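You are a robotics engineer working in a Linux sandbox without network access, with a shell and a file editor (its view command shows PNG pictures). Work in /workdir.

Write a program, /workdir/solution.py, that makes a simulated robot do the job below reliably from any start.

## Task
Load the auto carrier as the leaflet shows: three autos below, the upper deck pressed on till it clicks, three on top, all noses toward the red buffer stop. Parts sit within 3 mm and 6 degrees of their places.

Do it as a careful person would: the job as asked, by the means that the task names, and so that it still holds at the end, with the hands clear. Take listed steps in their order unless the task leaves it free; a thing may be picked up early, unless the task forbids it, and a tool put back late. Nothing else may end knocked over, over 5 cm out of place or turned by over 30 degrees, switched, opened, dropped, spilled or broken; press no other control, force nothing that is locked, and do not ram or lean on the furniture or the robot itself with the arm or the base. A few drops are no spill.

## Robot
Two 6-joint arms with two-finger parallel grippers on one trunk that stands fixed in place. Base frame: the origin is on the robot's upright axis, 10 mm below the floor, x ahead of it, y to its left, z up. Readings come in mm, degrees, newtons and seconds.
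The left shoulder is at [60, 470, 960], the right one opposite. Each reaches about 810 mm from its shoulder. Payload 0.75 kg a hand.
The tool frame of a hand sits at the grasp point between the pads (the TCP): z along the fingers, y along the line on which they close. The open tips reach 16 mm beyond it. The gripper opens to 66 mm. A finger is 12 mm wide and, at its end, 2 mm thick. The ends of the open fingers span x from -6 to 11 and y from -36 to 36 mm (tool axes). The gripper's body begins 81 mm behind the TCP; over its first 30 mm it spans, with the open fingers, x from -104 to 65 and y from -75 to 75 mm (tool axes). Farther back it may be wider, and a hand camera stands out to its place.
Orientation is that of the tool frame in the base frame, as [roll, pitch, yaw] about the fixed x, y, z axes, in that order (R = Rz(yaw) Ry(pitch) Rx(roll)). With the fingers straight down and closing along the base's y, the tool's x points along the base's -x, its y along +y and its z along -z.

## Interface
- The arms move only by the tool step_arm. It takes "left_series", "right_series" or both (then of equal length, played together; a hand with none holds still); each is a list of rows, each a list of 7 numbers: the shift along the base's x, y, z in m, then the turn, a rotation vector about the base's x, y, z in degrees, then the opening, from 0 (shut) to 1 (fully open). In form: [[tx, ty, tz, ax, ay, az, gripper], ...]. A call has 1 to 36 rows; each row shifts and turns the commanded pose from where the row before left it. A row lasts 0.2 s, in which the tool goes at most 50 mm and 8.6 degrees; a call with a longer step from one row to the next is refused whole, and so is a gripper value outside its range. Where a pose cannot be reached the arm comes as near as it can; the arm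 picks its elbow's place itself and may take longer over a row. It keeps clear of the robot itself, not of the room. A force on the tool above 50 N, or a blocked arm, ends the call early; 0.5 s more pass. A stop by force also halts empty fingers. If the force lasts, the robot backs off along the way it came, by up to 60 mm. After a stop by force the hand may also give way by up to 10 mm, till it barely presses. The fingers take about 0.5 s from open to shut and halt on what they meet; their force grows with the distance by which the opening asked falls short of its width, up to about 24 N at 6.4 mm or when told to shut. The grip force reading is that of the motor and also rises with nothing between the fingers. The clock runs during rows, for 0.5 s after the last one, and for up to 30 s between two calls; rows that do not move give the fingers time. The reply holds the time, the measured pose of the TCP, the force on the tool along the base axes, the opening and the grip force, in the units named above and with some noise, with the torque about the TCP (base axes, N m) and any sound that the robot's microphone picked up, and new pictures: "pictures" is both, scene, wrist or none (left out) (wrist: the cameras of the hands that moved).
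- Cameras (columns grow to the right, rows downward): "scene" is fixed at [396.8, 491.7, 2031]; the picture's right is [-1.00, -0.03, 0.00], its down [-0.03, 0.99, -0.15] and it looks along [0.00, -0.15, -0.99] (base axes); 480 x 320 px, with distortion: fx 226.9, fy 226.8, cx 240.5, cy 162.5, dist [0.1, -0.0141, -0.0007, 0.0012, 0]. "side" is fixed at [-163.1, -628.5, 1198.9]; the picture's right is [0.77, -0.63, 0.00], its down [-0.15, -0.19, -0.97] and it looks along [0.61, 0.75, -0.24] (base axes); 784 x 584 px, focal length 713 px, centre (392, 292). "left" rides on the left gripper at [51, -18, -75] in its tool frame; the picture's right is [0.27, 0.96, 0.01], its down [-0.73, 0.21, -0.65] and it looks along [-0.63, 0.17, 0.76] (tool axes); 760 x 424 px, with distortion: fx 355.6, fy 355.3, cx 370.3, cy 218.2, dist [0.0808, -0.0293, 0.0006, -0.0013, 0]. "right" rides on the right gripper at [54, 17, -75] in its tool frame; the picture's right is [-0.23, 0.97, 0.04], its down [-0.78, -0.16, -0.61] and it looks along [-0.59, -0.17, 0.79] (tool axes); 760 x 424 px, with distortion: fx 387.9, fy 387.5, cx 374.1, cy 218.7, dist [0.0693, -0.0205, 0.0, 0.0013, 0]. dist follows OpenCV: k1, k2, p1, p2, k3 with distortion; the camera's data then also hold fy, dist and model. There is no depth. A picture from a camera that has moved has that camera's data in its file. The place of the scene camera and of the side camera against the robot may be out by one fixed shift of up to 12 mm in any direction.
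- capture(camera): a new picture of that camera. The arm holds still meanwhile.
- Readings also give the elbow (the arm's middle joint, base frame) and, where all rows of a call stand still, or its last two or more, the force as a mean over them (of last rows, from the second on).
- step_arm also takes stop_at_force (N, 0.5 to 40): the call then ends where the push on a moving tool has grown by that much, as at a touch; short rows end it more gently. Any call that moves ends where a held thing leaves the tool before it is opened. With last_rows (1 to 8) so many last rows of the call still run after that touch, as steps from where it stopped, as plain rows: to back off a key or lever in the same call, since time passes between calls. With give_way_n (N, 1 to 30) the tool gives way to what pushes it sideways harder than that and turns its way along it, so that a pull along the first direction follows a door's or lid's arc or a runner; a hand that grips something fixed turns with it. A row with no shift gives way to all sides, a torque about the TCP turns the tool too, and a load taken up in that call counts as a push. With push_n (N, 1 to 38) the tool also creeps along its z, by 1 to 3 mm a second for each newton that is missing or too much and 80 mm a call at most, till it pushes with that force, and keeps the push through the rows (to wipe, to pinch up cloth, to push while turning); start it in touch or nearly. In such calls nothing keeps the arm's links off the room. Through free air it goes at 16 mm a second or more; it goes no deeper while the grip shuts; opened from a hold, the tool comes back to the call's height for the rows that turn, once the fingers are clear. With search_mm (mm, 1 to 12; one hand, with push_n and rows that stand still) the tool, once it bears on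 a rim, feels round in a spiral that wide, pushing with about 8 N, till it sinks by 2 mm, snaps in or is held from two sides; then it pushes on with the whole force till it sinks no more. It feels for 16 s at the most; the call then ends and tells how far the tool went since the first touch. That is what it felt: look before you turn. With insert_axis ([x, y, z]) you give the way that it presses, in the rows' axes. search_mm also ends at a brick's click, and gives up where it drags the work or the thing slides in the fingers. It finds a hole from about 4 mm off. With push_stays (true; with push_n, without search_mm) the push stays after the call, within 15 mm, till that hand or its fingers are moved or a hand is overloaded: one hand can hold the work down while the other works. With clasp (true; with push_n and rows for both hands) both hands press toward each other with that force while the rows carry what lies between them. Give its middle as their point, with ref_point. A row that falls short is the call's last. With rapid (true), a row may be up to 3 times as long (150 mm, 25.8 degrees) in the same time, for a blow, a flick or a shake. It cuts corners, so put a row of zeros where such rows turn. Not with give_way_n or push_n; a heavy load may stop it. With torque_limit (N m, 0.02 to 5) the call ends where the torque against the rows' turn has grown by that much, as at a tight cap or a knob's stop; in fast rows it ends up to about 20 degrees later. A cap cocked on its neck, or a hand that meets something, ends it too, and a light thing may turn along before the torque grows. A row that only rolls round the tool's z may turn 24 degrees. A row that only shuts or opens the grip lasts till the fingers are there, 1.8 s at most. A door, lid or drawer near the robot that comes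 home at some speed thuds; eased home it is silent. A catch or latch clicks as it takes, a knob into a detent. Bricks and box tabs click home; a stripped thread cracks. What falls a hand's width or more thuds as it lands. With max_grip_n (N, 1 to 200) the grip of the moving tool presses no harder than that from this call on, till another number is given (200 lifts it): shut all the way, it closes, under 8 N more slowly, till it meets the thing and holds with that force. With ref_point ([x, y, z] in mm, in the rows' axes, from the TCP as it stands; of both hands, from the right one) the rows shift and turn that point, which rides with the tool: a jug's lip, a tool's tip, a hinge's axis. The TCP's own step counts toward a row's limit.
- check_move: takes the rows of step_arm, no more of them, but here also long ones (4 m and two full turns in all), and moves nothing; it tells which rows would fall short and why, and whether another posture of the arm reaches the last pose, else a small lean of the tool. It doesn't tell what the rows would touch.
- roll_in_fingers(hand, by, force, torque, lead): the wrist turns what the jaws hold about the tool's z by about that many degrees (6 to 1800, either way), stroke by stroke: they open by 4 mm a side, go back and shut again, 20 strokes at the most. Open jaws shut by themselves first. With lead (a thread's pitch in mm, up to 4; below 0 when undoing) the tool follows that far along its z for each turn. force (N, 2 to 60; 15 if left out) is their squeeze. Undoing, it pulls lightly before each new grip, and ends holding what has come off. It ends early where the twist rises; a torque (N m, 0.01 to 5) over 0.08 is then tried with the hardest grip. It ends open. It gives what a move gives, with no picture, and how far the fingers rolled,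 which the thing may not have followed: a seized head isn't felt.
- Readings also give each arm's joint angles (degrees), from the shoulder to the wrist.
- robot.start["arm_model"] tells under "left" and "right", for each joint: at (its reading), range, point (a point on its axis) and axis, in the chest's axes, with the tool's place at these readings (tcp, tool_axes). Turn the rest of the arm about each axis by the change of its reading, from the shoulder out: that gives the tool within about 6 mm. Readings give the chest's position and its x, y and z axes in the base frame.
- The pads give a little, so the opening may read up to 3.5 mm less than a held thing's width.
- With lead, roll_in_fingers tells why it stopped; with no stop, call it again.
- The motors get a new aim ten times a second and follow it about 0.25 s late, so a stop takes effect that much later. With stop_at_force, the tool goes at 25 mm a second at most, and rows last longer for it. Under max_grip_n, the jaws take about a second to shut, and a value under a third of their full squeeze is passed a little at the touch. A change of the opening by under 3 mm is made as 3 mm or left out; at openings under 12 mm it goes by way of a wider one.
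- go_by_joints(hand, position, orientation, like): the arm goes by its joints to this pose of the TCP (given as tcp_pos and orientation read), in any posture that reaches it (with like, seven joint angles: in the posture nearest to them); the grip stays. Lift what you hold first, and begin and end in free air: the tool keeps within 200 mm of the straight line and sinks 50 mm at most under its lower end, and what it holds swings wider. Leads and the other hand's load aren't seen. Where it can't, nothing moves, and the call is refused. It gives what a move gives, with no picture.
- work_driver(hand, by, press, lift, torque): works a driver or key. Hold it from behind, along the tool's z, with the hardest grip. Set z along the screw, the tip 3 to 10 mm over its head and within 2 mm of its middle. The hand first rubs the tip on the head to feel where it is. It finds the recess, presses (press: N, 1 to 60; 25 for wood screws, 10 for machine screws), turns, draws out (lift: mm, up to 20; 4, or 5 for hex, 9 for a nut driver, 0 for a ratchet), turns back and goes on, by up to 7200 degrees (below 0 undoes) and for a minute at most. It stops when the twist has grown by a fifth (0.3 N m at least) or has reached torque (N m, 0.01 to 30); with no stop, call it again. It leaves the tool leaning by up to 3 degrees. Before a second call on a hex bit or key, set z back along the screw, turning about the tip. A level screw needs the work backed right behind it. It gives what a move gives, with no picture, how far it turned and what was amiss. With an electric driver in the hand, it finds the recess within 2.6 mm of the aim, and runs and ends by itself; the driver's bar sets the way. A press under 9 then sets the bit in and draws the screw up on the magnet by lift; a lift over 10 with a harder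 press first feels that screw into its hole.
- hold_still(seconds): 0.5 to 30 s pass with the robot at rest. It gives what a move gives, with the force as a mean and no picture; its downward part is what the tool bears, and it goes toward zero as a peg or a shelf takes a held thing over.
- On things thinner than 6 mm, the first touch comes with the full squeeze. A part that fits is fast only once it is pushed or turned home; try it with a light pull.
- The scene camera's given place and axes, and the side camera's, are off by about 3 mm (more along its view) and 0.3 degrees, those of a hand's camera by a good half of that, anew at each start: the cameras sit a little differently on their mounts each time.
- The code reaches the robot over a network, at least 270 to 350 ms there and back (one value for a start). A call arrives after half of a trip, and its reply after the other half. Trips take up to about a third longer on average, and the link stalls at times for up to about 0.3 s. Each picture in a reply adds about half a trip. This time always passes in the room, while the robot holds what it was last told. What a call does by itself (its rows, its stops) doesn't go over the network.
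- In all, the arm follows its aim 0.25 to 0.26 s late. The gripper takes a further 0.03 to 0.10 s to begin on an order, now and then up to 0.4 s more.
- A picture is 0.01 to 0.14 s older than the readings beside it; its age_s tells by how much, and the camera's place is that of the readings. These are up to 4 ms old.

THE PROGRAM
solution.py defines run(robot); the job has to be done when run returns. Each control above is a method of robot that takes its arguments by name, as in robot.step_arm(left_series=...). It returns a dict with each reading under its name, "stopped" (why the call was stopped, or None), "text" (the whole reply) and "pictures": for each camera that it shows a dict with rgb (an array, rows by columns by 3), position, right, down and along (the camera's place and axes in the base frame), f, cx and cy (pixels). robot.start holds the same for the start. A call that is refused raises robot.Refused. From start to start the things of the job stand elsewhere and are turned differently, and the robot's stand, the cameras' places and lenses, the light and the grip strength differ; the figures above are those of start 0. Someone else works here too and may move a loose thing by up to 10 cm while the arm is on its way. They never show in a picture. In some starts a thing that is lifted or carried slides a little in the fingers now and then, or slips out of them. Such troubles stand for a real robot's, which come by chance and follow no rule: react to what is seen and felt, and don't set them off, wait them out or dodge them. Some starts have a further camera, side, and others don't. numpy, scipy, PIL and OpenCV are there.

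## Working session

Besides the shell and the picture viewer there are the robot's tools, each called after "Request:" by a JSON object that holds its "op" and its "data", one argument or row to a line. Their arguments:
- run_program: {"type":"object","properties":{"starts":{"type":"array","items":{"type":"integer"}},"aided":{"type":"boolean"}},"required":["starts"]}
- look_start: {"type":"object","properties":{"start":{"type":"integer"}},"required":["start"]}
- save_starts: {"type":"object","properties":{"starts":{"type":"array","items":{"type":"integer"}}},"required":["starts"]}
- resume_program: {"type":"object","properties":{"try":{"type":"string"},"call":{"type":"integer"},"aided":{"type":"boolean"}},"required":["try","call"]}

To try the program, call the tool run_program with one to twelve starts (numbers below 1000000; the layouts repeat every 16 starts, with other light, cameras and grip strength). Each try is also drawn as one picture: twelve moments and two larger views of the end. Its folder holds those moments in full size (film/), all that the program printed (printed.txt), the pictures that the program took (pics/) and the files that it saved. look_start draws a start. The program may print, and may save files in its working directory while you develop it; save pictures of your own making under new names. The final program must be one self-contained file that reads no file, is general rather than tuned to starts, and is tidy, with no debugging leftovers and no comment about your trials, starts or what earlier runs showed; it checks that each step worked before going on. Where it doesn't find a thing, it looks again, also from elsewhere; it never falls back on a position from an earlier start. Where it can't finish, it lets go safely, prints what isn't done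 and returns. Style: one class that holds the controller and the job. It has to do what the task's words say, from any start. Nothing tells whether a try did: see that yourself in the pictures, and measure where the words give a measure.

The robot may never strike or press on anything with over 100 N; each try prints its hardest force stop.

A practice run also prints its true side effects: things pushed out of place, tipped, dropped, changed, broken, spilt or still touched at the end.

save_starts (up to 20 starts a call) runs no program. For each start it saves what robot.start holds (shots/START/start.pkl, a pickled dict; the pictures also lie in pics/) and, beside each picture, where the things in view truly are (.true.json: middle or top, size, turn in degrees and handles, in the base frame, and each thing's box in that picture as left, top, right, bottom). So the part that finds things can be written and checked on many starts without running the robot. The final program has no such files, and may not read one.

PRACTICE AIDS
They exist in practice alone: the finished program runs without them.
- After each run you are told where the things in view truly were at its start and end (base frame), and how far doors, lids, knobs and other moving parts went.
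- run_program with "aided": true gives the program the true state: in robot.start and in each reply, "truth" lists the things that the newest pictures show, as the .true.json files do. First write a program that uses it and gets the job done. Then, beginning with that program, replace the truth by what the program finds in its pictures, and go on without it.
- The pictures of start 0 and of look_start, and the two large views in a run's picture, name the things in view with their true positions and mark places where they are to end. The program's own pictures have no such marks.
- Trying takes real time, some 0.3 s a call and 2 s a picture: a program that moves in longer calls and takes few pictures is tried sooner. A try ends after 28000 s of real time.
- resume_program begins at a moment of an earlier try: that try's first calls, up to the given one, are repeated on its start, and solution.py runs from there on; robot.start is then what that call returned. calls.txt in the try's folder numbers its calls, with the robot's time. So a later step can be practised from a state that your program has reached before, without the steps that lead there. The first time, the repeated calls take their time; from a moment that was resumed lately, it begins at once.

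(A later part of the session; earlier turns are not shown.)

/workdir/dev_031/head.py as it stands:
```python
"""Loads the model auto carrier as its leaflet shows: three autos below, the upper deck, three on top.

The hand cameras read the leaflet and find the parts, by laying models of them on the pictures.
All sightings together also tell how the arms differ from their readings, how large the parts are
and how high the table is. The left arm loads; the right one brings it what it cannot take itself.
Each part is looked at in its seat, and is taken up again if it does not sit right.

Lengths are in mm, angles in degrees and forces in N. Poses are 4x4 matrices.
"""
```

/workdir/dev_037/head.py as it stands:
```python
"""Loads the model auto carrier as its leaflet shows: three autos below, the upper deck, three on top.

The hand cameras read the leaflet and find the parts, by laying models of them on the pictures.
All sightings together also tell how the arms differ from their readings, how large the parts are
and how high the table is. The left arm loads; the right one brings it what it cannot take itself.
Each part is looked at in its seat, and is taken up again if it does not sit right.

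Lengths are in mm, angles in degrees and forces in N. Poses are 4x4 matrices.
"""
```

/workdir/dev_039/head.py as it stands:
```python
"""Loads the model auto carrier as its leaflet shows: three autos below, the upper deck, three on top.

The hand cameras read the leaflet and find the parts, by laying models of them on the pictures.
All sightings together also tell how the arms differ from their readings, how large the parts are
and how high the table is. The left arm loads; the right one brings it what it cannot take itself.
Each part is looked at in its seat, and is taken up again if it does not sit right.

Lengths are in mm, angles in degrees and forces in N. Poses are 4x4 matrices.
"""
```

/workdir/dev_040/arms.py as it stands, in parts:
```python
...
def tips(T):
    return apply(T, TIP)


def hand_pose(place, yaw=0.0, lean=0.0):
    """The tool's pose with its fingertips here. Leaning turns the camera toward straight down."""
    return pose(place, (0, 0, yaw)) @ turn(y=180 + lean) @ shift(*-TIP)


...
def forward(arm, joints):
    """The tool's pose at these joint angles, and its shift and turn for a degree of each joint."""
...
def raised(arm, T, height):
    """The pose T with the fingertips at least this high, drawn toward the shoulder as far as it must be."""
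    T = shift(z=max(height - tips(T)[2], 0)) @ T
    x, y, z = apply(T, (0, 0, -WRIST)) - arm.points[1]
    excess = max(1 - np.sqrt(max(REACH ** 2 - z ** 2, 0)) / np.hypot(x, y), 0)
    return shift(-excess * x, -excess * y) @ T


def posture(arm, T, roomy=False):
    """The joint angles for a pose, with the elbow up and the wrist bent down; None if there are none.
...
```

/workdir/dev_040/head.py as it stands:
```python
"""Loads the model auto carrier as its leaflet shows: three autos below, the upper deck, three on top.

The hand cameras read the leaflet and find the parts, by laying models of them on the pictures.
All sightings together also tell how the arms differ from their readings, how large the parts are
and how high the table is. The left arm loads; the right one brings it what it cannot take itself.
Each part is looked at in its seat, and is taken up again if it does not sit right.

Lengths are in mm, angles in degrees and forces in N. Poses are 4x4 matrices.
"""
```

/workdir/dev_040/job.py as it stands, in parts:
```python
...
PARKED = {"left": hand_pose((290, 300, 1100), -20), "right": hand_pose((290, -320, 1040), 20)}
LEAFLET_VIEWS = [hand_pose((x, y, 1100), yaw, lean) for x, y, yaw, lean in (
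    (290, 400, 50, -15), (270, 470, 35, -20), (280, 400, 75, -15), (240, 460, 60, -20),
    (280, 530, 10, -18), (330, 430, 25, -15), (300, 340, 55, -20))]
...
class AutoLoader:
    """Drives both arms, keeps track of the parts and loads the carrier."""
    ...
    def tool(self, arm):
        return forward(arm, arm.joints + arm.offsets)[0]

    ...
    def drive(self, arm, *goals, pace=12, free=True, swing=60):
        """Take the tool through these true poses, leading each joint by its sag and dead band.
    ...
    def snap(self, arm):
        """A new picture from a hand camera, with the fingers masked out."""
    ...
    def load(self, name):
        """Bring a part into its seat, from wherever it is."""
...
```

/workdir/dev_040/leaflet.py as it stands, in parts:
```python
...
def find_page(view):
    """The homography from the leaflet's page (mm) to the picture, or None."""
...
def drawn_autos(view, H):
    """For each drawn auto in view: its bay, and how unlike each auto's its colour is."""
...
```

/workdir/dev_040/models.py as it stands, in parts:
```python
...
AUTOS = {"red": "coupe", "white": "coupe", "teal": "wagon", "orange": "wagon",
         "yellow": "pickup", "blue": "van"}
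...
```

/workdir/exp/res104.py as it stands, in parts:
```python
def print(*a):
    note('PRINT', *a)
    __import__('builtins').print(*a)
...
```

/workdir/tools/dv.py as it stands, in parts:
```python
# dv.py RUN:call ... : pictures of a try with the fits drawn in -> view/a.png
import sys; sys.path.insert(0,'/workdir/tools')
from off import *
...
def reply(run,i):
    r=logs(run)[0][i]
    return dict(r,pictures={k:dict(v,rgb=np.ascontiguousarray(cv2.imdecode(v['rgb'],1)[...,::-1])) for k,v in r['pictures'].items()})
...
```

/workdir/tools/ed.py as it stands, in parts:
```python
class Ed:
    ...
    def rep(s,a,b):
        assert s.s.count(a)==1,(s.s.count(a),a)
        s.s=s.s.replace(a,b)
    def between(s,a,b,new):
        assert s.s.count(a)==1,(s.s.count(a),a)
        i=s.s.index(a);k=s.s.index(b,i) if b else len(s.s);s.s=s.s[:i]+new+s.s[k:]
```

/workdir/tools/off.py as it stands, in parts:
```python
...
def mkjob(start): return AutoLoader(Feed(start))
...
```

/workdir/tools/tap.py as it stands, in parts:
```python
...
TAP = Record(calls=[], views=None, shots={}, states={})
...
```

View /workdir/view/leaflets040.png

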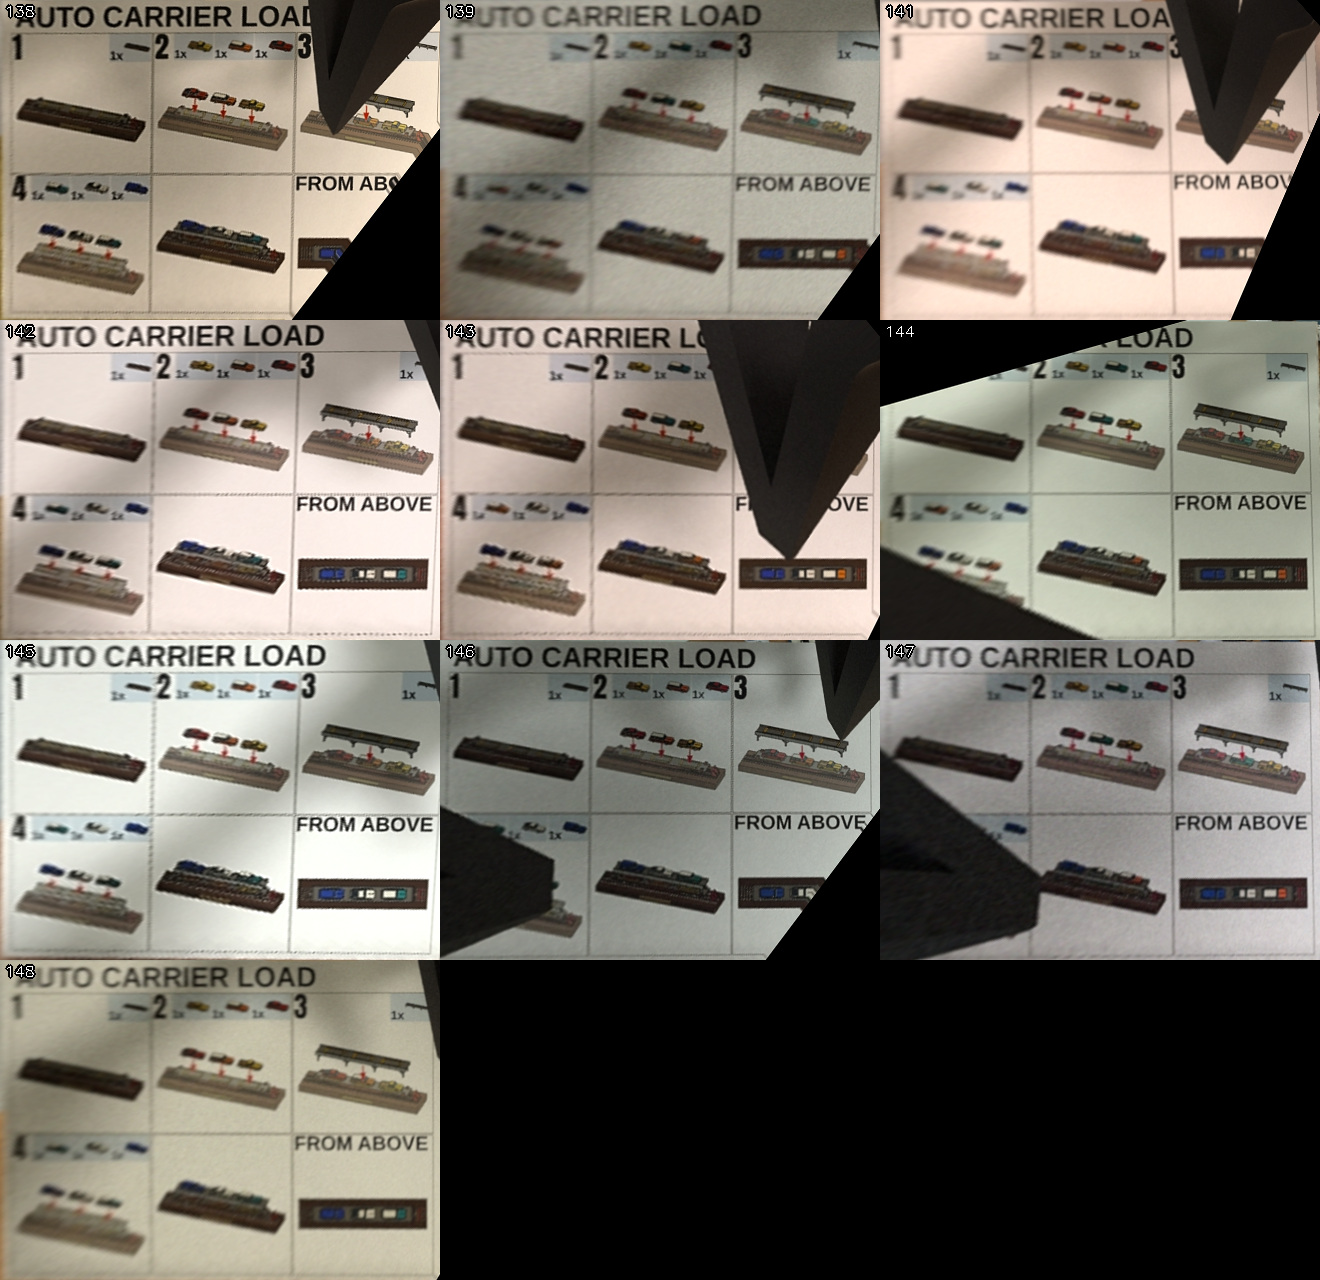

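```bash
cd /workdir && for s in 140 149; do ls runs/040_start$s/pics/*_left.png | sed -n 2,7p; done > /tmp/fl.txt; cat /tmp/fl.txt; python3 tools/mont.py view/a.png 3 0.62 $(cat /tmp/fl.txt); sed -n 1,107p dev/leaflet.py
```

```text
runs/040_start140/pics/003_left.png
runs/040_start140/pics/006_left.png
runs/040_start140/pics/009_left.png
runs/040_start140/pics/011_left.png
runs/040_start140/pics/014_left.png
runs/040_start140/pics/016_left.png
runs/040_start149/pics/003_left.png
runs/040_start149/pics/006_left.png
runs/040_start149/pics/010_left.png
runs/040_start149/pics/013_left.png
runs/040_start149/pics/017_left.png
runs/040_start149/pics/021_left.png
from models import *
# ---- BEGIN
# ----------------------------------------------------------- the leaflet

PAGE = np.array([402.0, 293.0])
PAGE_LEAN = 30.0
DRAWINGS = [
    (0.35, [(14, 6), (287, 6), (287, 25), (14, 25)]),
    (0.80, [(15, 106), (24, 90), (36, 89), (130, 112), (121, 128)]),
    (0.45, [(143, 115), (152, 97), (164, 97), (259, 119), (249, 136)]),
    (0.45, [(271, 119), (280, 101), (301, 100), (388, 122), (379, 140)]),
    (0.70, [(287, 84), (292, 76), (373, 92), (369, 101)]),
    (0.40, [(15, 248), (36, 222), (116, 239), (130, 252), (121, 270)]),
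    (0.80, [(143, 226), (166, 201), (243, 216), (259, 231), (249, 249)]),
    (0.35, [(268, 161), (388, 161), (388, 173), (268, 173)]),
    (0.75, [(271, 217), (388, 217), (388, 245), (271, 245)]),
]
# Where the page shows the auto of each bay: the lower ones, then the upper ones, rearmost first.
DRAWN_AUTOS = [[(175, 84)], [(201, 89)], [(227, 95)],
               [(47, 210), (301, 231)], [(73, 216), (329, 231)], [(98, 221), (357, 231)]]
DRAWN_TINTS = {"red": (0.20, 0.12), "orange": (0.13, 0.16), "yellow": (0.12, 0.32),
               "teal": (-0.06, 0.02), "blue": (-0.09, -0.35), "white": (0.02, 0.06)}


def page_pattern(cell):
    """How dark the page's print is, in cells of this size (mm)."""
    page = np.zeros(PAGE[::-1].astype(int), np.float32)
    for darkness, corners in DRAWINGS:
        cv2.fillPoly(page, [np.int32(corners)], darkness)
    for spots in DRAWN_AUTOS:
        cv2.ellipse(page, spots[0], (11, 5), 11, 0, 360, 0.6, -1)
    return cv2.resize(page, None, fx=1 / cell, fy=1 / cell, interpolation=cv2.INTER_AREA)


def unfold(view, H, size, cell):
    """The colours of a plane that H (mm to pixels) maps into the picture, and where it is seen."""
    H = H @ [[cell, 0, cell / 2], [0, cell, cell / 2], [0, 0, 1]]
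    rgb, seen = (cv2.warpPerspective(image, H, size, flags=cv2.WARP_INVERSE_MAP | cv2.INTER_LINEAR)
                 for image in (view.smooth + 2, view.clear.astype(np.float32)))
    return rgb, (seen > 0.99).astype(np.float32)


def flatten(view, H, size, cell):
    """How much darker than the paper around it each cell of such a plane is, and where it is seen."""
    rgb, seen = unfold(view, H, size, cell)
    grey = rgb.mean(2) + 1
    return 1 - grey / cv2.morphologyEx(grey, cv2.MORPH_CLOSE, np.ones((2 * int(22 / cell) + 1,) * 2)), seen


def correlation(image, seen, pattern):
    """At each place, how well a pattern fits the seen part of an image, weighted by how much of it is seen."""
    def over(a, b):
        return cv2.filter2D(a, -1, b / b.size, borderType=cv2.BORDER_CONSTANT)

    flat = np.ones_like(pattern)
    n = np.maximum(over(seen, flat), 0.01)
    a, b = over(image * seen, flat) / n, over(seen, pattern) / n
    spread = (over(image ** 2 * seen, flat) / n - a ** 2 + 0.003) * (over(seen, pattern ** 2) / n - b ** 2 + 0.003)
    return (over(image * seen, pattern) / n - a * b) * np.sqrt(n / np.abs(spread))


def page_pose(view, H):
    """The pose of the page's top left corner in the camera's frame, and how far (mm) H departs from it."""
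    points = np.array([(x, y, 0) for x in (0.2, 0.5, 0.8) for y in (0.2, 0.8)]) * [*PAGE, 0]
    _, spin, place = cv2.solvePnP(points, cv2.perspectiveTransform(points[None, :, :2], H), view.K, None)
    T = pose(place.ravel(), np.degrees(spin.ravel()))
    return T, np.abs(cv2.perspectiveTransform(project(view, apply(T, points))[None], inv(H)) - points[:, :2]).max()


def find_page(view):
    """The homography from the leaflet's page (mm) to the picture, or None."""
    coarse, fine, guesses = page_pattern(5), page_pattern(2), []
    for turned, distance in product(range(-30, 91, 10), np.geomspace(110, 520, 17)):
        R = (inv(view.pose) @ turn(z=heading(view.pose) - 180 - turned) @ turn(x=-90 - PAGE_LEAN))[:3, :3]
        middle = distance * R[2, :2] / max(R[2, 2], 0.5)
        H = view.K @ R @ np.c_[np.eye(3, 2), [*(middle - (400, 300)), distance]]
        _, score, _, at = cv2.minMaxLoc(correlation(*flatten(view, H, (160, 120), 5), coarse))
        guesses.append((score, H @ np.c_[np.eye(3, 2), [*(5 * np.array(at) - PAGE / 2), 1]]))
    for _, H in sorted(guesses, key=lambda guess: -guess[0])[:4]:
        try:
            for blur in (21, 11, 7):
                darkness, seen = flatten(view, H, fine.shape[::-1], 2)
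                score, warp = cv2.findTransformECC(fine, darkness, np.eye(3, dtype=np.float32),
                                                   cv2.MOTION_HOMOGRAPHY, (3, 30, 1e-4),
                                                   cv2.erode(seen, np.ones((5, 5))).astype(np.uint8), blur)
                H = H @ np.diag([2, 2, 1]) @ warp @ np.diag([0.5, 0.5, 1])
            if score > 0.8 and seen.mean() > 0.4 and page_pose(view, H)[1] < 4:
                return H
        except cv2.error:
            continue
    return None


def drawn_autos(view, H):
    """For each drawn auto in view: its bay, and how unlike each auto's its colour is."""
    rgb, seen = unfold(view, H, PAGE.astype(int), 1)
    strengths = np.geomspace(0.4, 3, 15)[:, None]
    tints = np.array([DRAWN_TINTS[name] for name in AUTOS])
    for bay, spots in enumerate(DRAWN_AUTOS):
        for x, y in spots:
            if seen[y - 7:y + 8, x - 14:x + 15].all():
                around = np.s_[y - 25:y + 26, x - 20:x + 21]
                paper = np.percentile(rgb[around][seen[around] > 0], 88, axis=0)
                red, green, blue = np.log(rgb[y - 4:y + 5, x - 11:x + 12].mean((0, 1)) / paper)
                tint = np.array([red - green, (red + green) / 2 - blue])
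                apart = norm(tint - strengths[:, None] * tints) / (0.012 + 0.08 * norm(tint))
                yield bay, np.minimum((apart ** 2 + (np.log(strengths) / 0.5) ** 2).min(0), 16)
```

View /workdir/view/a.png

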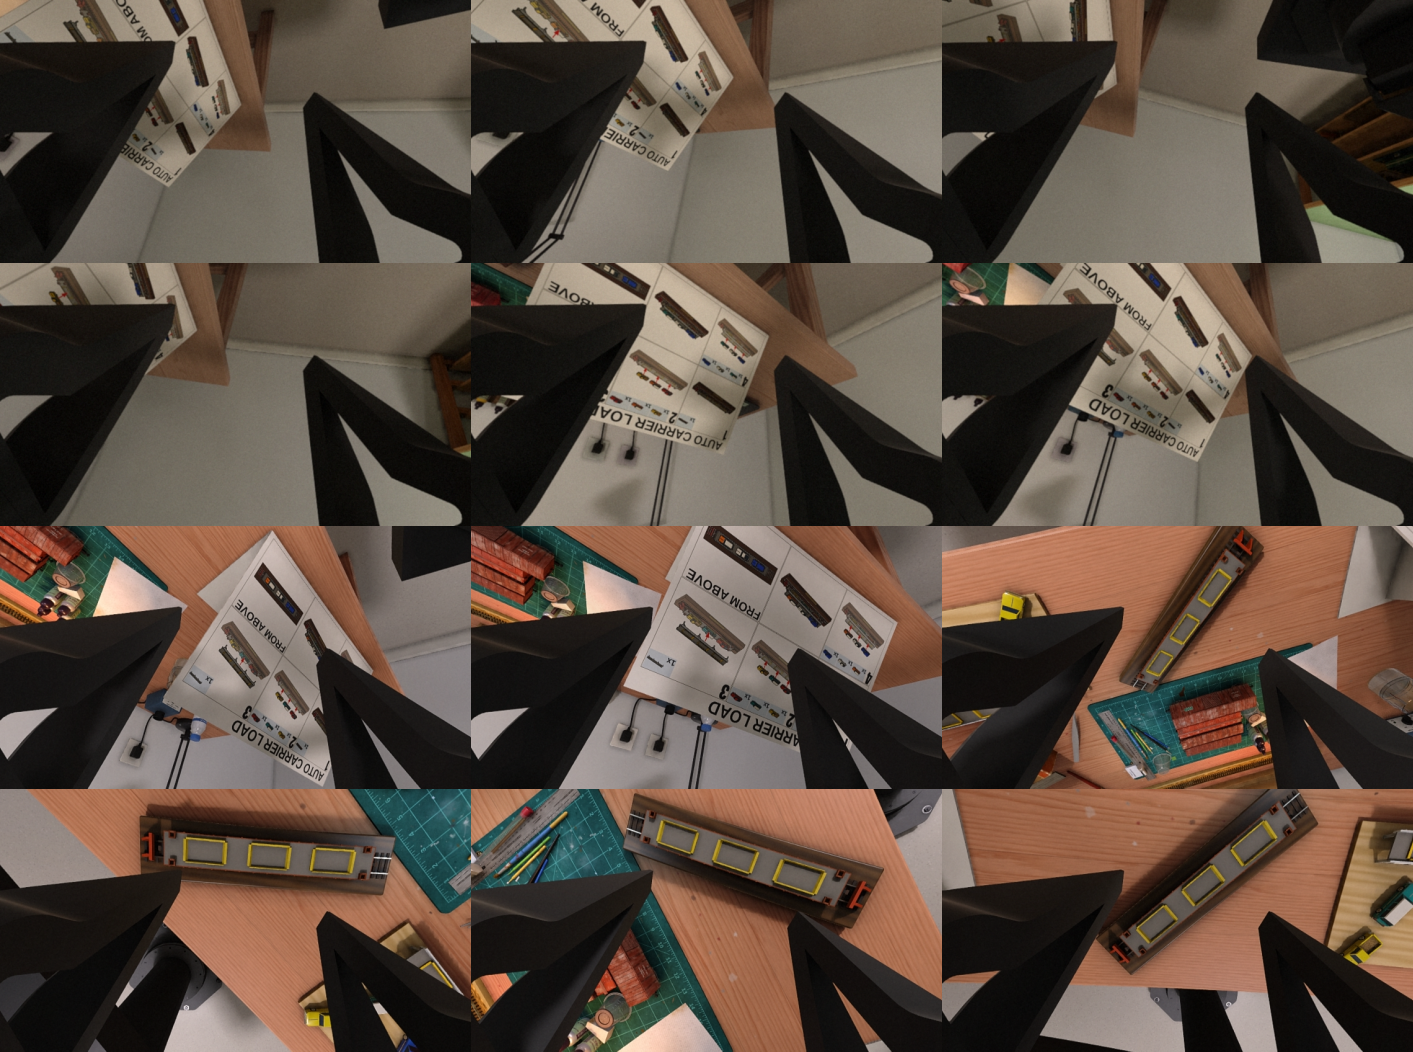

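```bash
cd /workdir && cat > exp/lv.py <<'EOF'
import sys,glob,json; sys.path.insert(0,'tools')
from off import *
rows={}
for d in sorted(glob.glob('runs/0[234]?_start*')):
    s=int(d.split('start')[1]);n=0
    for f in sorted(glob.glob(d+'/pics/*_left.json'))[1:9]:
        p=json.load(open(f))
        if p['position'][2]>1090 and p['position'][1]>300 and p['along'][2]>-0.7: n+=1
        else: break
    if n: rows.setdefault(s%16,[]).append((s,n))
for k in sorted(rows): print(k,rows[k])
EOF
python3 exp/lv.py; grep -h " leaflet " runs/0{19,20,23,39}_*/notes.txt | awk '{print $1, $(NF-1), $NF, $NF-$(NF-1)}' | sort -k4 -n | awk '{printf "%s | ", $0}'; ls shots | wc -l; sed -n 1,113p dev/geom.py | grep -n "def " ; grep -n "def hand_pose" -A8 dev/arms.py; grep -n "def raised" -A14 dev/arms.py
```

```text
0 [(64, 2), (80, 2), (96, 2), (112, 2), (128, 2), (144, 2)]
1 [(65, 2), (81, 2), (97, 2), (97, 2), (113, 2), (129, 5), (145, 2)]
2 [(66, 2), (82, 2), (98, 2), (114, 2), (114, 2), (130, 2), (146, 2)]
3 [(67, 2), (83, 2), (19, 2), (3, 2), (3, 2), (99, 2), (99, 2), (115, 2), (131, 2), (147, 2)]
4 [(68, 3), (84, 2), (100, 2), (100, 2), (116, 2), (132, 2), (148, 3)]
5 [(53, 2), (69, 2), (85, 2), (5, 2), (5, 2), (101, 2), (117, 2), (133, 2), (149, 2)]
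6 [(70, 3), (86, 3), (6, 3), (102, 3), (118, 4), (134, 3)]
7 [(55, 2), (55, 2), (71, 2), (87, 2), (103, 2), (119, 2), (135, 2)]
8 [(72, 2), (88, 2), (104, 2), (104, 2), (120, 2), (136, 2)]
9 [(57, 2), (57, 2), (57, 2), (73, 1), (89, 1), (9, 2), (9, 2), (105, 2), (121, 3), (137, 2)]
10 [(58, 2), (74, 2), (90, 2), (10, 2), (10, 2), (106, 5), (122, 2), (138, 2)]
11 [(59, 2), (75, 2), (91, 2), (91, 2), (107, 1), (123, 2), (139, 2)]
12 [(60, 6), (60, 6), (60, 6), (76, 5), (92, 2), (108, 5), (124, 6), (140, 6)]
13 [(61, 5), (61, 5), (77, 2), (93, 2), (93, 2), (109, 2), (125, 2), (141, 2)]
14 [(62, 2), (62, 2), (62, 2), (78, 2), (94, 5), (110, 5), (126, 2), (126, 5), (142, 2)]
15 [(63, 6), (79, 2), (95, 2), (111, 6), (111, 6), (127, 1), (143, 2)]
3 10.11 10.11 0 | 3 10.63 10.63 0 | 3 2.94 2.94 0 | 3 23.15 23.15 0 | 3 3.71 3.71 0 | 3 5.41 5.41 0 | 3 6.87 6.87 0 | 5 37.96 37.96 0 | 5 5.95 5.95 0 | 5 7.64 7.64 0 | 5 26.77 29.19 2.42 | 3 35.70 42.15 6.45 | 3 15.92 22.52 6.6 | 3 30.63 38.01 7.38 | 3 26.19 33.81 7.62 | 3 33.69 41.38 7.69 | 3 36.37 44.59 8.22 | 3 7.61 15.84 8.23 | 3 7.50 16.53 9.03 | 3 16.39 25.46 9.07 | 3 36.68 45.80 9.12 | 11 52.02 61.20 9.18 | 3 8.75 18.01 9.26 | 3 3.21 12.74 9.53 | 3 8.62 18.56 9.94 | 3 9.84 19.86 10.02 | 3 3.62 13.94 10.32 | 3 31.40 41.87 10.47 | 3 9.20 19.88 10.68 | 3 24.03 34.77 10.74 | 3 5.89 16.63 10.74 | 5 28.63 39.40 10.77 | 3 25.00 36.00 11 | 3 4.41 15.49 11.08 | 3 19.51 30.65 11.14 | 3 3.60 14.78 11.18 | 3 8.92 20.57 11.65 | 3 7.26 18.96 11.7 | 3 10.87 22.94 12.07 | 3 22.35 34.45 12.1 | 3 4.54 16.66 12.12 | 5 24.80 37.21 12.41 | 3 6.32 18.77 12.45 | 3 6.11 18.73 12.62 | 3 5.80 18.45 12.65 | 3 11.85 24.74 12.89 | 3 6.96 20.08 13.12 | 3 12.72 26.28 13.56 | 3 13.14 28.13 14.99 | 3 29.93 45.86 15.93 | 5 47.43 63.39 15.96 | 9 65.98 81.94 15.96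 | 5 10.66 26.79 16.13 | 5 60.38 76.64 16.26 | 3 8.59 25.19 16.6 | 5 42.89 59.68 16.79 | 5 39.32 56.17 16.85 | 9 67.37 84.22 16.85 | 7 56.74 73.60 16.86 | 3 22.05 38.96 16.91 | 9 89.23 106.33 17.1 | 5 6.92 24.34 17.42 | 5 56.06 73.76 17.7 | 9 71.51 89.21 17.7 | 11 42.40 60.22 17.82 | 3 8.98 26.99 18.01 | 5 68.41 87.21 18.8 | 13 72.46 91.27 18.81 | 5 12.27 31.88 19.61 | 5 18.83 38.48 19.65 | 5 17.14 37.23 20.09 | 5 10.00 30.17 20.17 | 3 3.73 23.99 20.26 | 5 15.83 37.18 21.35 | 5 13.94 35.83 21.89 | 5 28.25 50.34 22.09 | 5 38.34 60.59 22.25 | 5 46.88 69.38 22.5 | 5 39.57 62.27 22.7 | 7 82.94 105.86 22.92 | 11 73.05 96.06 23.01 | 5 13.45 36.47 23.02 | 5 17.81 40.90 23.09 | 5 15.53 38.71 23.18 | 5 16.78 40.42 23.64 | 5 13.89 37.61 23.72 | 5 24.19 48.20 24.01 | 11 38.12 62.40 24.28 | 5 21.08 45.45 24.37 | 5 9.66 34.06 24.4 | 5 18.05 42.51 24.46 | 5 17.13 41.60 24.47 | 5 10.82 35.42 24.6 | 11 74.30 98.97 24.67 | 5 16.82 41.52 24.7 | 5 26.27 51.05 24.78 | 5 9.47 35.17 25.7 | 5 30.75 57.19 26.44 | 5 12.89 40.37 27.48 | 5 22.64 50.27 27.63 | 11 82.40 110.93 28.53 | 5 13.91 42.44 28.53 | 5 5.71 34.27 28.56 | 11 105.89 135.52 29.63 | 7 27.56 57.91 30.35 | 5 59.53 90.58 31.05 | 7 17.69 48.80 31.11 | 5 10.86 43.10 32.24 | 11 16.89 50.35 33.46 | 7 29.59 63.11 33.52 | 5 40.17 73.97 33.8 | 13 57.63 92.77 35.14 | 11 31.85 75.68 43.83 | 34
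13:def pose(place=(0, 0, 0), turn=(0, 0, 0)):
21:def shift(x=0.0, y=0.0, z=0.0):
25:def turn(x=0.0, y=0.0, z=0.0):
29:def inv(T):
33:def apply(T, points):
37:def twist(T):
42:def gap(A, B):
47:def moved(T, step):
52:def scaled(T, factor):
59:def slid(T, eye, height):
65:def in_line(A, B):
70:def lever(reach):
78:def axes(T):
85:def heading(T):
89:def facing(T, like):
94:def tilt(T):
98:def side_of(T):
103:def around(place, radius):
108:def amended(record, **changes):
112:def norm(v):
51:def hand_pose(place, yaw=0.0, lean=0.0):
52-    """The tool's pose with its fingertips here. Leaning turns the camera toward straight down."""
53-    return pose(place, (0, 0, yaw)) @ turn(y=180 + lean) @ shift(*-TIP)
54-
55-
56-def read_pose(reply, hand):
57-    T = shift(*reply[hand + "_tcp_pos"])
58-    T[:3, :3] = Rotation.from_euler("xyz", reply[hand + "_orientation"], degrees=True).as_matrix()
59-    return T
128:def raised(arm, T, height):
129-    """The pose T with the fingertips at least this high, drawn toward the shoulder as far as it must be."""
130-    T = shift(z=max(height - tips(T)[2], 0)) @ T
131-    x, y, z = apply(T, (0, 0, -WRIST)) - arm.points[1]
132-    excess = max(1 - np.sqrt(max(REACH ** 2 - z ** 2, 0)) / np.hypot(x, y), 0)
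133-    return shift(-excess * x, -excess * y) @ T
134-
135-
136-def posture(arm, T, roomy=False):
137-    """The joint angles for a pose, with the elbow up and the wrist bent down; None if there are none.
138-
139-    A roomy posture leaves the joints room for corrections. Any other may fall a little short at their limits.
140-    """
141-    if not 240 + 20 * roomy < stretch(arm, T) < REACH + 10 - 9 * roomy:
142-        return None
```

```bash
cd /workdir && python3 - <<'EOF'
import sys; sys.path.insert(0,'tools')
from ed import Ed
with Ed('dev/job.py') as e:
  e.rep('LEAFLET_VIEWS = [hand_pose((x, y, 1100), yaw, lean) for x, y, yaw, lean in (',
        'LEAFLET_VIEWS = [hand_pose((x, y, 1100), yaw + swivel, lean) for swivel in (0, -18, 12) for x, y, yaw, lean in (')
EOF
python3 - <<'EOF'
import sys; sys.path.insert(0,'/workdir/tools')
from dv import *
j=mkjob(reply('039_start126',0));a=j.left;prev=None
for T in LEAFLET_VIEWS:
    q=posture(a,T)
    low=None if q is None or prev is None else min(tips(forward(a,w)[0])[2] for w in between(a,prev,q,10))
    print(tips(T).round(),None if q is None else q.round(),posture(a,T,True) is not None,low and round(low));prev=q
im=cv2.imread('runs/040_start140/pics/014_left.png')[0:320,60:500]
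cv2.imwrite('view/a.png',cv2.resize(np.clip(im[::-1,::-1]*1.6,0,255).astype(np.uint8),None,fx=2,fy=2,interpolation=cv2.INTER_CUBIC))
EOF
cat exp/all.py; cat tools/build.py
```

```text
[ 290.  400. 1100.] [ 29. -25. 105. -15.  97.  77.] True None
[ 270.  470. 1100.] [ 15. -37. 114. -15.  90.  48.] True 1100
[ 280.  400. 1100.] [ 30. -22. 103. -15. 103. 103.] True 1100
[ 240.  460. 1100.] [ 26. -37. 114. -20. 101.  82.] True 1100
[ 280.  530. 1100.] [-17. -36. 113.   2.  85.  -7.] True 1100
[ 330.  430. 1100.] [ 16. -24. 104. -10.  88.  40.] True 1100
[ 300.  340. 1100.] [ 43. -16.  98. -20. 100.  95.] True 1100
[ 290.  400. 1100.] [ 28. -27. 107. -13.  93.  58.] True 1100
[ 270.  470. 1100.] [  8. -40. 115.  -8.  86.  24.] True 1100
[ 280.  400. 1100.] [ 31. -25. 105. -15.  99.  85.] True 1100
[ 240.  460. 1100.] [ 24. -41. 116. -18.  96.  63.] True 1100
[ 280.  530. 1100.] [-24. -35. 112.   9.  87. -31.] True 1100
[ 330.  430. 1100.] [ 12. -25. 105.  -5.  86.  19.] True 1100
[ 300.  340. 1100.] [ 43. -20. 102. -20.  94.  78.] True 1100
[ 290.  400. 1100.] [ 30. -23. 103. -15. 100.  89.] True 1100
[ 270.  470. 1100.] [ 18. -35. 113. -18.  93.  62.] True 1100
[ 280.  400. 1100.] [ 30. -20. 101. -14. 105. 114.] True 1100
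[ 240.  460. 1100.] [ 26. -34. 112. -20. 104.  94.] True 1100
[ 280.  530. 1100.] [-13. -36. 113.  -3.  85.   9.] True 1100
[ 330.  430. 1100.] [ 18. -22. 103. -12.  91.  53.] True 1100
[ 300.  340. 1100.] [ 43. -13.  96. -19. 103. 106.] True 1100
def print(*a):
    note('PRINT', *a)
    if not str(a[0]).startswith('Setback'): __import__('builtins').print(*a)
def main(robot):
    TAP.job = j = AutoLoader(robot)
    j.work()
# build.py final | dev [extra.py] [out]
import sys,re
def build(mode,extra=None):
    rd=lambda f:open('/workdir/'+f).read()
    head=rd('dev/head.py') if __import__('os').path.exists('/workdir/dev/head.py') else ''
    parts=[head+rd('dev/geom.py').split('# ---- BEGIN\n')[0].rstrip()]
    for f in ['geom','vision','models','leaflet','arms','job']:
        try: parts.append(rd(f'dev/{f}.py').split('# ---- BEGIN\n')[1].rstrip())
        except FileNotFoundError: pass
    s='\n\n\n'.join(parts)+'\n'
    if mode=='final': return ''.join(l for l in s.splitlines(True) if not l.rstrip().endswith('#DEV'))
    s+=rd('tools/tap.py')
    s+=rd(extra) if extra else '\nmain = run\n'
    return s+'\ndef run(robot): tapped(robot, main)\n'
if __name__=='__main__':
    open('/workdir/solution.py','w').write(build(sys.argv[1],*sys.argv[2:3]))
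```

View /workdir/view/a.png

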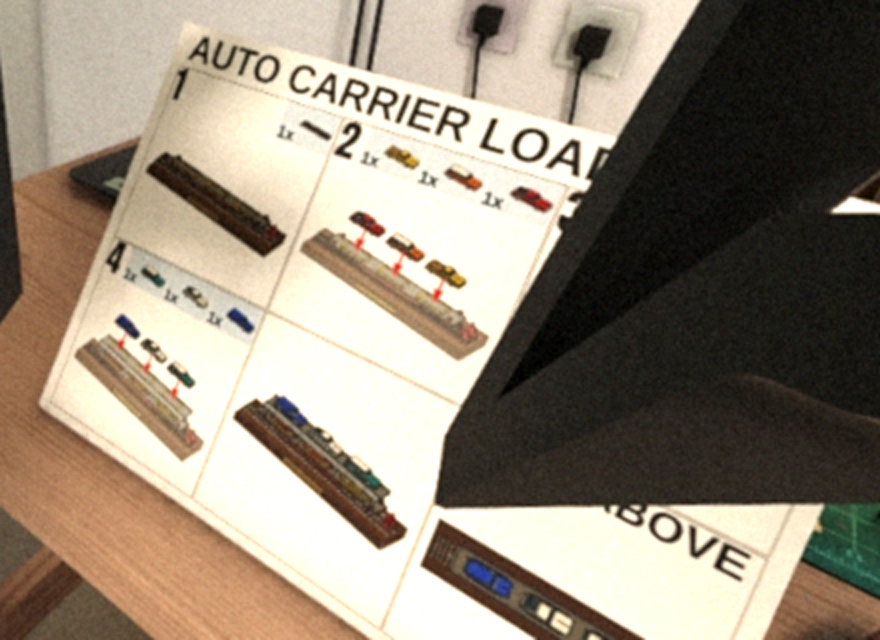

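```bash
cd /workdir && cat > exp/lv21.py <<'EOF'
def main(robot):
    TAP.job = j = AutoLoader(robot)
    arm, costs = j.left, np.zeros((6, 6))
    orders = np.array(list(permutations(range(6))))
    j.drive(arm, raised(arm, j.tool(arm), 1100), pace=35)
    out = []
    for goal in LEAFLET_VIEWS:
        j.drive(arm, goal, pace=35, swing=360)
        view = j.snap(arm)
        H = find_page(view)
        if H is None:
            out.append('-'); continue
        for bay, cost in drawn_autos(view, H):
            costs[bay] += cost
        totals = costs[range(6), orders].sum(1)
        best, second = np.argsort(totals)[:2]
        out.append(''.join(list(AUTOS)[k][0] for k in orders[best]) + ':%d' % (totals[second] - totals[best]))
    print(*out)
EOF
python3 tools/build.py dev exp/lv21.py && python3 -c "import solution" && echo ok
```

```text
ok
```

Request:
{"op": "run_program", "data": {
  "starts": [140,111,118,129],
  "aided": true
}}

```text
start 140: the program ran to its end; ended at 103 s after 43 calls; force stops 0; side effects: none; picture: runs/041_start140/film.png
truly, at the start (base frame, mm): auto carrier middle [491.0, 179.0, 820.0], turned -127.0 degrees; red model coupe middle [369.0, -32.0, 815.0], turned 73.0 degrees; orange model wagon middle [412.0, -275.0, 815.0], turned -20.0 degrees; yellow model pickup middle [411.0, -30.0, 815.0], turned -85.0 degrees; blue model van middle [439.0, -118.0, 815.0], turned 105.0 degrees; white model coupe middle [460.0, -214.0, 815.0], turned 171.0 degrees; teal model wagon middle [397.0, -127.0, 815.0], turned 94.0 degrees; upper deck middle [516.0, -129.0, 820.0], turned 99.0 degrees; board of autos middle [456.0, -138.0, 804.0], turned -81.0 degrees; model auto transporter middle [678.0, -322.0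, 890.0], turned -91.0 degrees; tweezer leg middle [646.0, -129.0, 805.0], turned to -0.0 degrees (shut 0.0, open 3.0); steel tweezers middle [653.0, -130.0, 802.0], turned 174.0 degrees; sliding door of the long model boxcar middle [675.0, 166.0, 834.0], slid to -0.0 (shut 0.0, open 26.0); painting stand middle [678.0, -322.0, 855.0], turned -91.0 degrees; outer plain end wheelset of the long model boxcar middle [681.0, 89.0, 809.0], turned to 0.0 degrees (shut 0.0, open 360.0); plain end truck of the long model boxcar middle [682.0, 98.0, 810.0], turned to 0.0 degrees (shut -15.0, open 15.0)
truly, at the end (base frame, mm): auto carrier middle [491.0, 179.0, 820.0], turned -127.0 degrees; red model coupe middle [369.0, -32.0, 815.0], turned 73.0 degrees; orange model wagon middle [412.0, -275.0, 815.0], turned -20.0 degrees; yellow model pickup middle [411.0, -30.0, 815.0], turned -85.0 degrees; blue model van middle [439.0, -118.0, 815.0], turned 105.0 degrees; white model coupe middle [460.0, -214.0, 815.0], turned 171.0 degrees; teal model wagon middle [397.0, -127.0, 815.0], turned 94.0 degrees; upper deck middle [516.0, -129.0, 820.0], turned 99.0 degrees; board of autos middle [456.0, -138.0, 804.0], turned -81.0 degrees; model auto transporter middle [678.0, -322.0, 890.0], turned -91.0 degrees; tweezer leg middle [646.0, -129.0, 805.0], turned to -0.0 degrees (shut 0.0, open 3.0); steel tweezers middle [653.0, -130.0, 802.0], turned 174.0 degrees; painting stand middle [678.0, -322.0, 855.0], turned -91.0 degrees; auto carrier leaflet middle [550.0, 565.0, 927.0], turned -98.0 degrees; rod tube stopper middle [704.0, -62.0, 809.0], turned -86.0 degrees
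truly, parts that move: tweezer leg turns from 0 (shut) to 3 (open) degrees: -0 at the start, -0 to -0 on the way, -0 at the end; sliding door of the long model boxcar slides from 0 (shut) to 26 (open) mm: -0 at the start, -0 to -0 on the way, -0 at the end; outer plain end wheelset of the long model boxcar turns from 0 (shut) to 360 (open) degrees: 0 at the start, 0 to 0 on the way, 0 at the end; plain end truck of the long model boxcar turns from -15 (shut) to 15 (open) degrees: 0 at the start, 0 to 0 on the way, 0 at the end
ryobwt:0 roybwt:0 - - roybwt:16 roybwt:28 roybwt:35 roybwt:45 roybwt:56 roybwt:56 roybwt:56 roybwt:68 roybwt:77 roybwt:82 roybwt:82 roybwt:82 - - roybwt:89 roybwt:99 roybwt:99
calls 43 pics 21 real 121 cpu 41

start 111: the program ran to its end; ended at 103 s after 43 calls; force stops 0; side effects: none; picture: runs/041_start111/film.png
truly, at the start (base frame, mm): auto carrier middle [543.0, 137.0, 813.0], turned 21.0 degrees; red model coupe middle [455.0, -123.0, 806.0], turned 95.0 degrees; teal model wagon middle [409.0, -15.0, 806.0], turned 23.0 degrees; yellow model pickup middle [380.0, -133.0, 806.0], turned 78.0 degrees; blue model van middle [488.0, -17.0, 806.0], turned -157.0 degrees; white model coupe middle [424.0, -213.0, 806.0], turned -82.0 degrees; orange model wagon middle [371.0, -204.0, 806.0], turned 71.0 degrees; upper deck middle [514.0, -156.0, 810.0], turned -114.0 degrees; board of autos middle [449.0, -136.0, 795.0], turned -107.0 degrees; model auto transporter middle [620.0, -263.0, 890.0], turned -114.0 degrees
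truly, at the end (base frame, mm): auto carrier middle [543.0, 137.0, 813.0], turned 21.0 degrees; red model coupe middle [455.0, -123.0, 806.0], turned 95.0 degrees; teal model wagon middle [409.0, -15.0, 806.0], turned 23.0 degrees; yellow model pickup middle [380.0, -133.0, 806.0], turned 78.0 degrees; blue model van middle [488.0, -17.0, 806.0], turned -157.0 degrees; white model coupe middle [424.0, -213.0, 806.0], turned -82.0 degrees; orange model wagon middle [371.0, -204.0, 806.0], turned 71.0 degrees; upper deck middle [514.0, -156.0, 810.0], turned -114.0 degrees; board of autos middle [449.0, -136.0, 795.0], turned -107.0 degrees; model auto transporter middle [620.0, -263.0, 890.0], turned -114.0 degrees
ortbwy:0 otrbwy:3 - - rtybwo:13 rtybwo:25 rtybwo:41 rtybwo:53 rtybwo:67 rtybwo:66 rtybwo:64 rtybwo:77 rtybwo:87 rtybwo:101 rtybwo:100 rtybwo:102 - - rtybwo:116 rtybwo:131 rtybwo:131
calls 43 pics 21 real 123 cpu 42

start 118: the program ran to its end; ended at 107 s after 43 calls; force stops 0; side effects: none; picture: runs/041_start118/film.png
truly, at the start (base frame, mm): auto carrier middle [417.0, 370.0, 819.0], turned -152.0 degrees; red model coupe middle [495.0, -68.0, 813.0], turned 77.0 degrees; teal model wagon middle [415.0, -118.0, 811.0], turned -14.0 degrees; yellow model pickup middle [498.0, -133.0, 813.0], turned -163.0 degrees; blue model van middle [448.0, 44.0, 813.0], turned -150.0 degrees; white model coupe middle [512.0, 41.0, 813.0], turned 72.0 degrees; orange model wagon middle [437.0, -56.0, 813.0], turned -177.0 degrees; upper deck middle [567.0, -37.0, 817.0], turned 93.0 degrees; sliding door of the long model boxcar middle [591.0, 372.0, 832.0], slid to 0.0 (shut 0.0, open 25.0); long model boxcar middle [606.0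, 375.0, 829.0], turned -77.0 degrees
truly, at the end (base frame, mm): auto carrier middle [417.0, 370.0, 819.0], turned -152.0 degrees; red model coupe middle [495.0, -68.0, 813.0], turned 77.0 degrees; teal model wagon middle [415.0, -118.0, 811.0], turned -14.0 degrees; yellow model pickup middle [498.0, -133.0, 813.0], turned -163.0 degrees; blue model van middle [448.0, 44.0, 813.0], turned -150.0 degrees; white model coupe middle [512.0, 41.0, 813.0], turned 72.0 degrees; orange model wagon middle [437.0, -56.0, 813.0], turned -177.0 degrees; upper deck middle [567.0, -37.0, 817.0], turned 93.0 degrees; sliding door of the long model boxcar middle [591.0, 372.0, 832.0], slid to 0.0 (shut 0.0, open 25.0); long model boxcar middle [606.0, 375.0, 829.0], turned -77.0 degrees; auto carrier leaflet middle [316.0, 687.0, 925.0], turned -72.0 degrees; roofwalk model boxcar middle [646.0, 369.0, 828.0], turned -78.0 degrees
truly, parts that move: sliding door of the long model boxcar slides from 0 (shut) to 25 (open) mm: 0 at the start, 0 to 0 on the way, 0 at the end; brake end truck of the long model boxcar turns from -15 (shut) to 15 (open) degrees: 0 at the start, 0 to 0 on the way, 0 at the end; plain end truck of the long model boxcar turns from -15 (shut) to 15 (open) degrees: 0 at the start, 0 to 0 on the way, 0 at the end
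rtybow:0 trybwo:0 rtybwo:11 rtybwo:22 - - - rtybwo:24 - rtybwo:34 rtybwo:35 - - rtybwo:36 rtybwo:46 rtybwo:47 rtybwo:57 rtybwo:70 - rtybwo:71 rtybwo:79
calls 43 pics 21 real 129 cpu 43

start 129: the program ran to its end; ended at 105 s after 43 calls; force stops 0; side effects: none; picture: runs/041_start129/film.png
truly, at the start (base frame, mm): auto carrier middle [538.0, 337.0, 824.0], turned -103.0 degrees; red model coupe middle [411.0, -3.0, 819.0], turned -16.0 degrees; orange model wagon middle [432.0, 76.0, 819.0], turned 78.0 degrees; yellow model pickup middle [384.0, 60.0, 819.0], turned 95.0 degrees; blue model van middle [379.0, -56.0, 819.0], turned 66.0 degrees; white model coupe middle [411.0, -155.0, 819.0], turned -172.0 degrees; teal model wagon middle [453.0, -122.0, 819.0], turned -15.0 degrees; upper deck middle [500.0, 0.0, 823.0], turned 93.0 degrees; board of autos middle [439.0, -27.0, 808.0], turned -85.0 degrees; model auto transporter middle [608.0, -166.0, 898.0], turned -104.0 degrees; sliding door of the long model boxcar middle [655.0, 284.0, 838.0], slid to 0.0 (shut 0.0, open 25.0); painting stand middle [608.0, -166.0, 862.0], turned -104.0 degrees; long model boxcar middle [671.0, 282.0, 834.0], turned -97.0 degrees; plain end truck of the long model boxcar middle [664.0, 219.0, 815.0], turned to 0.0 degrees (shut -15.0, open 15.0); outer plain end wheelset of the long model boxcar middle [663.0, 210.0, 814.0], turned to 0.0 degrees (shut 0.0, open 360.0); roofwalk model boxcar middle [706.0, 263.0, 834.0], turned -97.0 degrees
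truly, at the end (base frame, mm): auto carrier middle [538.0, 337.0, 824.0], turned -103.0 degrees; red model coupe middle [411.0, -3.0, 819.0], turned -16.0 degrees; orange model wagon middle [432.0, 76.0, 819.0], turned 78.0 degrees; yellow model pickup middle [384.0, 60.0, 819.0], turned 95.0 degrees; blue model van middle [379.0, -56.0, 819.0], turned 66.0 degrees; white model coupe middle [411.0, -155.0, 819.0], turned -172.0 degrees; teal model wagon middle [453.0, -122.0, 819.0], turned -15.0 degrees; upper deck middle [500.0, 0.0, 823.0], turned 93.0 degrees; board of autos middle [439.0, -27.0, 808.0], turned -85.0 degrees; model auto transporter middle [608.0, -166.0, 898.0], turned -104.0 degrees; painting stand middle [608.0, -166.0, 862.0], turned -104.0 degrees
truly, parts that move: sliding door of the long model boxcar slides from 0 (shut) to 25 (open) mm: 0 at the start, 0 to 0 on the way, 0 at the end; plain end truck of the long model boxcar turns from -15 (shut) to 15 (open) degrees: 0 at the start, 0 to 0 on the way, 0 at the end; outer plain end wheelset of the long model boxcar turns from 0 (shut) to 360 (open) degrees: 0 at the start, 0 to 0 on the way, 0 at the end
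roybwt:8 roybwt:17 - roybwt:17 roybwt:24 roybwt:35 roybwt:42 roybwt:51 roybwt:61 roybwt:69 roybwt:78 roybwt:78 roybwt:78 roybwt:85 roybwt:92 roybwt:102 - - roybwt:109 roybwt:117 roybwt:122
calls 43 pics 21 real 126 cpu 42
```

```bash
cd /workdir && python3 tools/build.py final && grep -nE "DEV|note\(|truth|open\(|pickle|traceback" solution.py; awk 'length>120' solution.py | wc -l; python3 -c "import solution" && diff solution.py dev_040/solution_040.py; rm -rf dev_042; cp -r dev dev_042; cp solution.py dev_042/solution_042.py
```

```text
0
847c847
< LEAFLET_VIEWS = [hand_pose((x, y, 1100), yaw + swivel, lean) for swivel in (0, -18, 12) for x, y, yaw, lean in (
---
> LEAFLET_VIEWS = [hand_pose((x, y, 1100), yaw, lean) for x, y, yaw, lean in (
```

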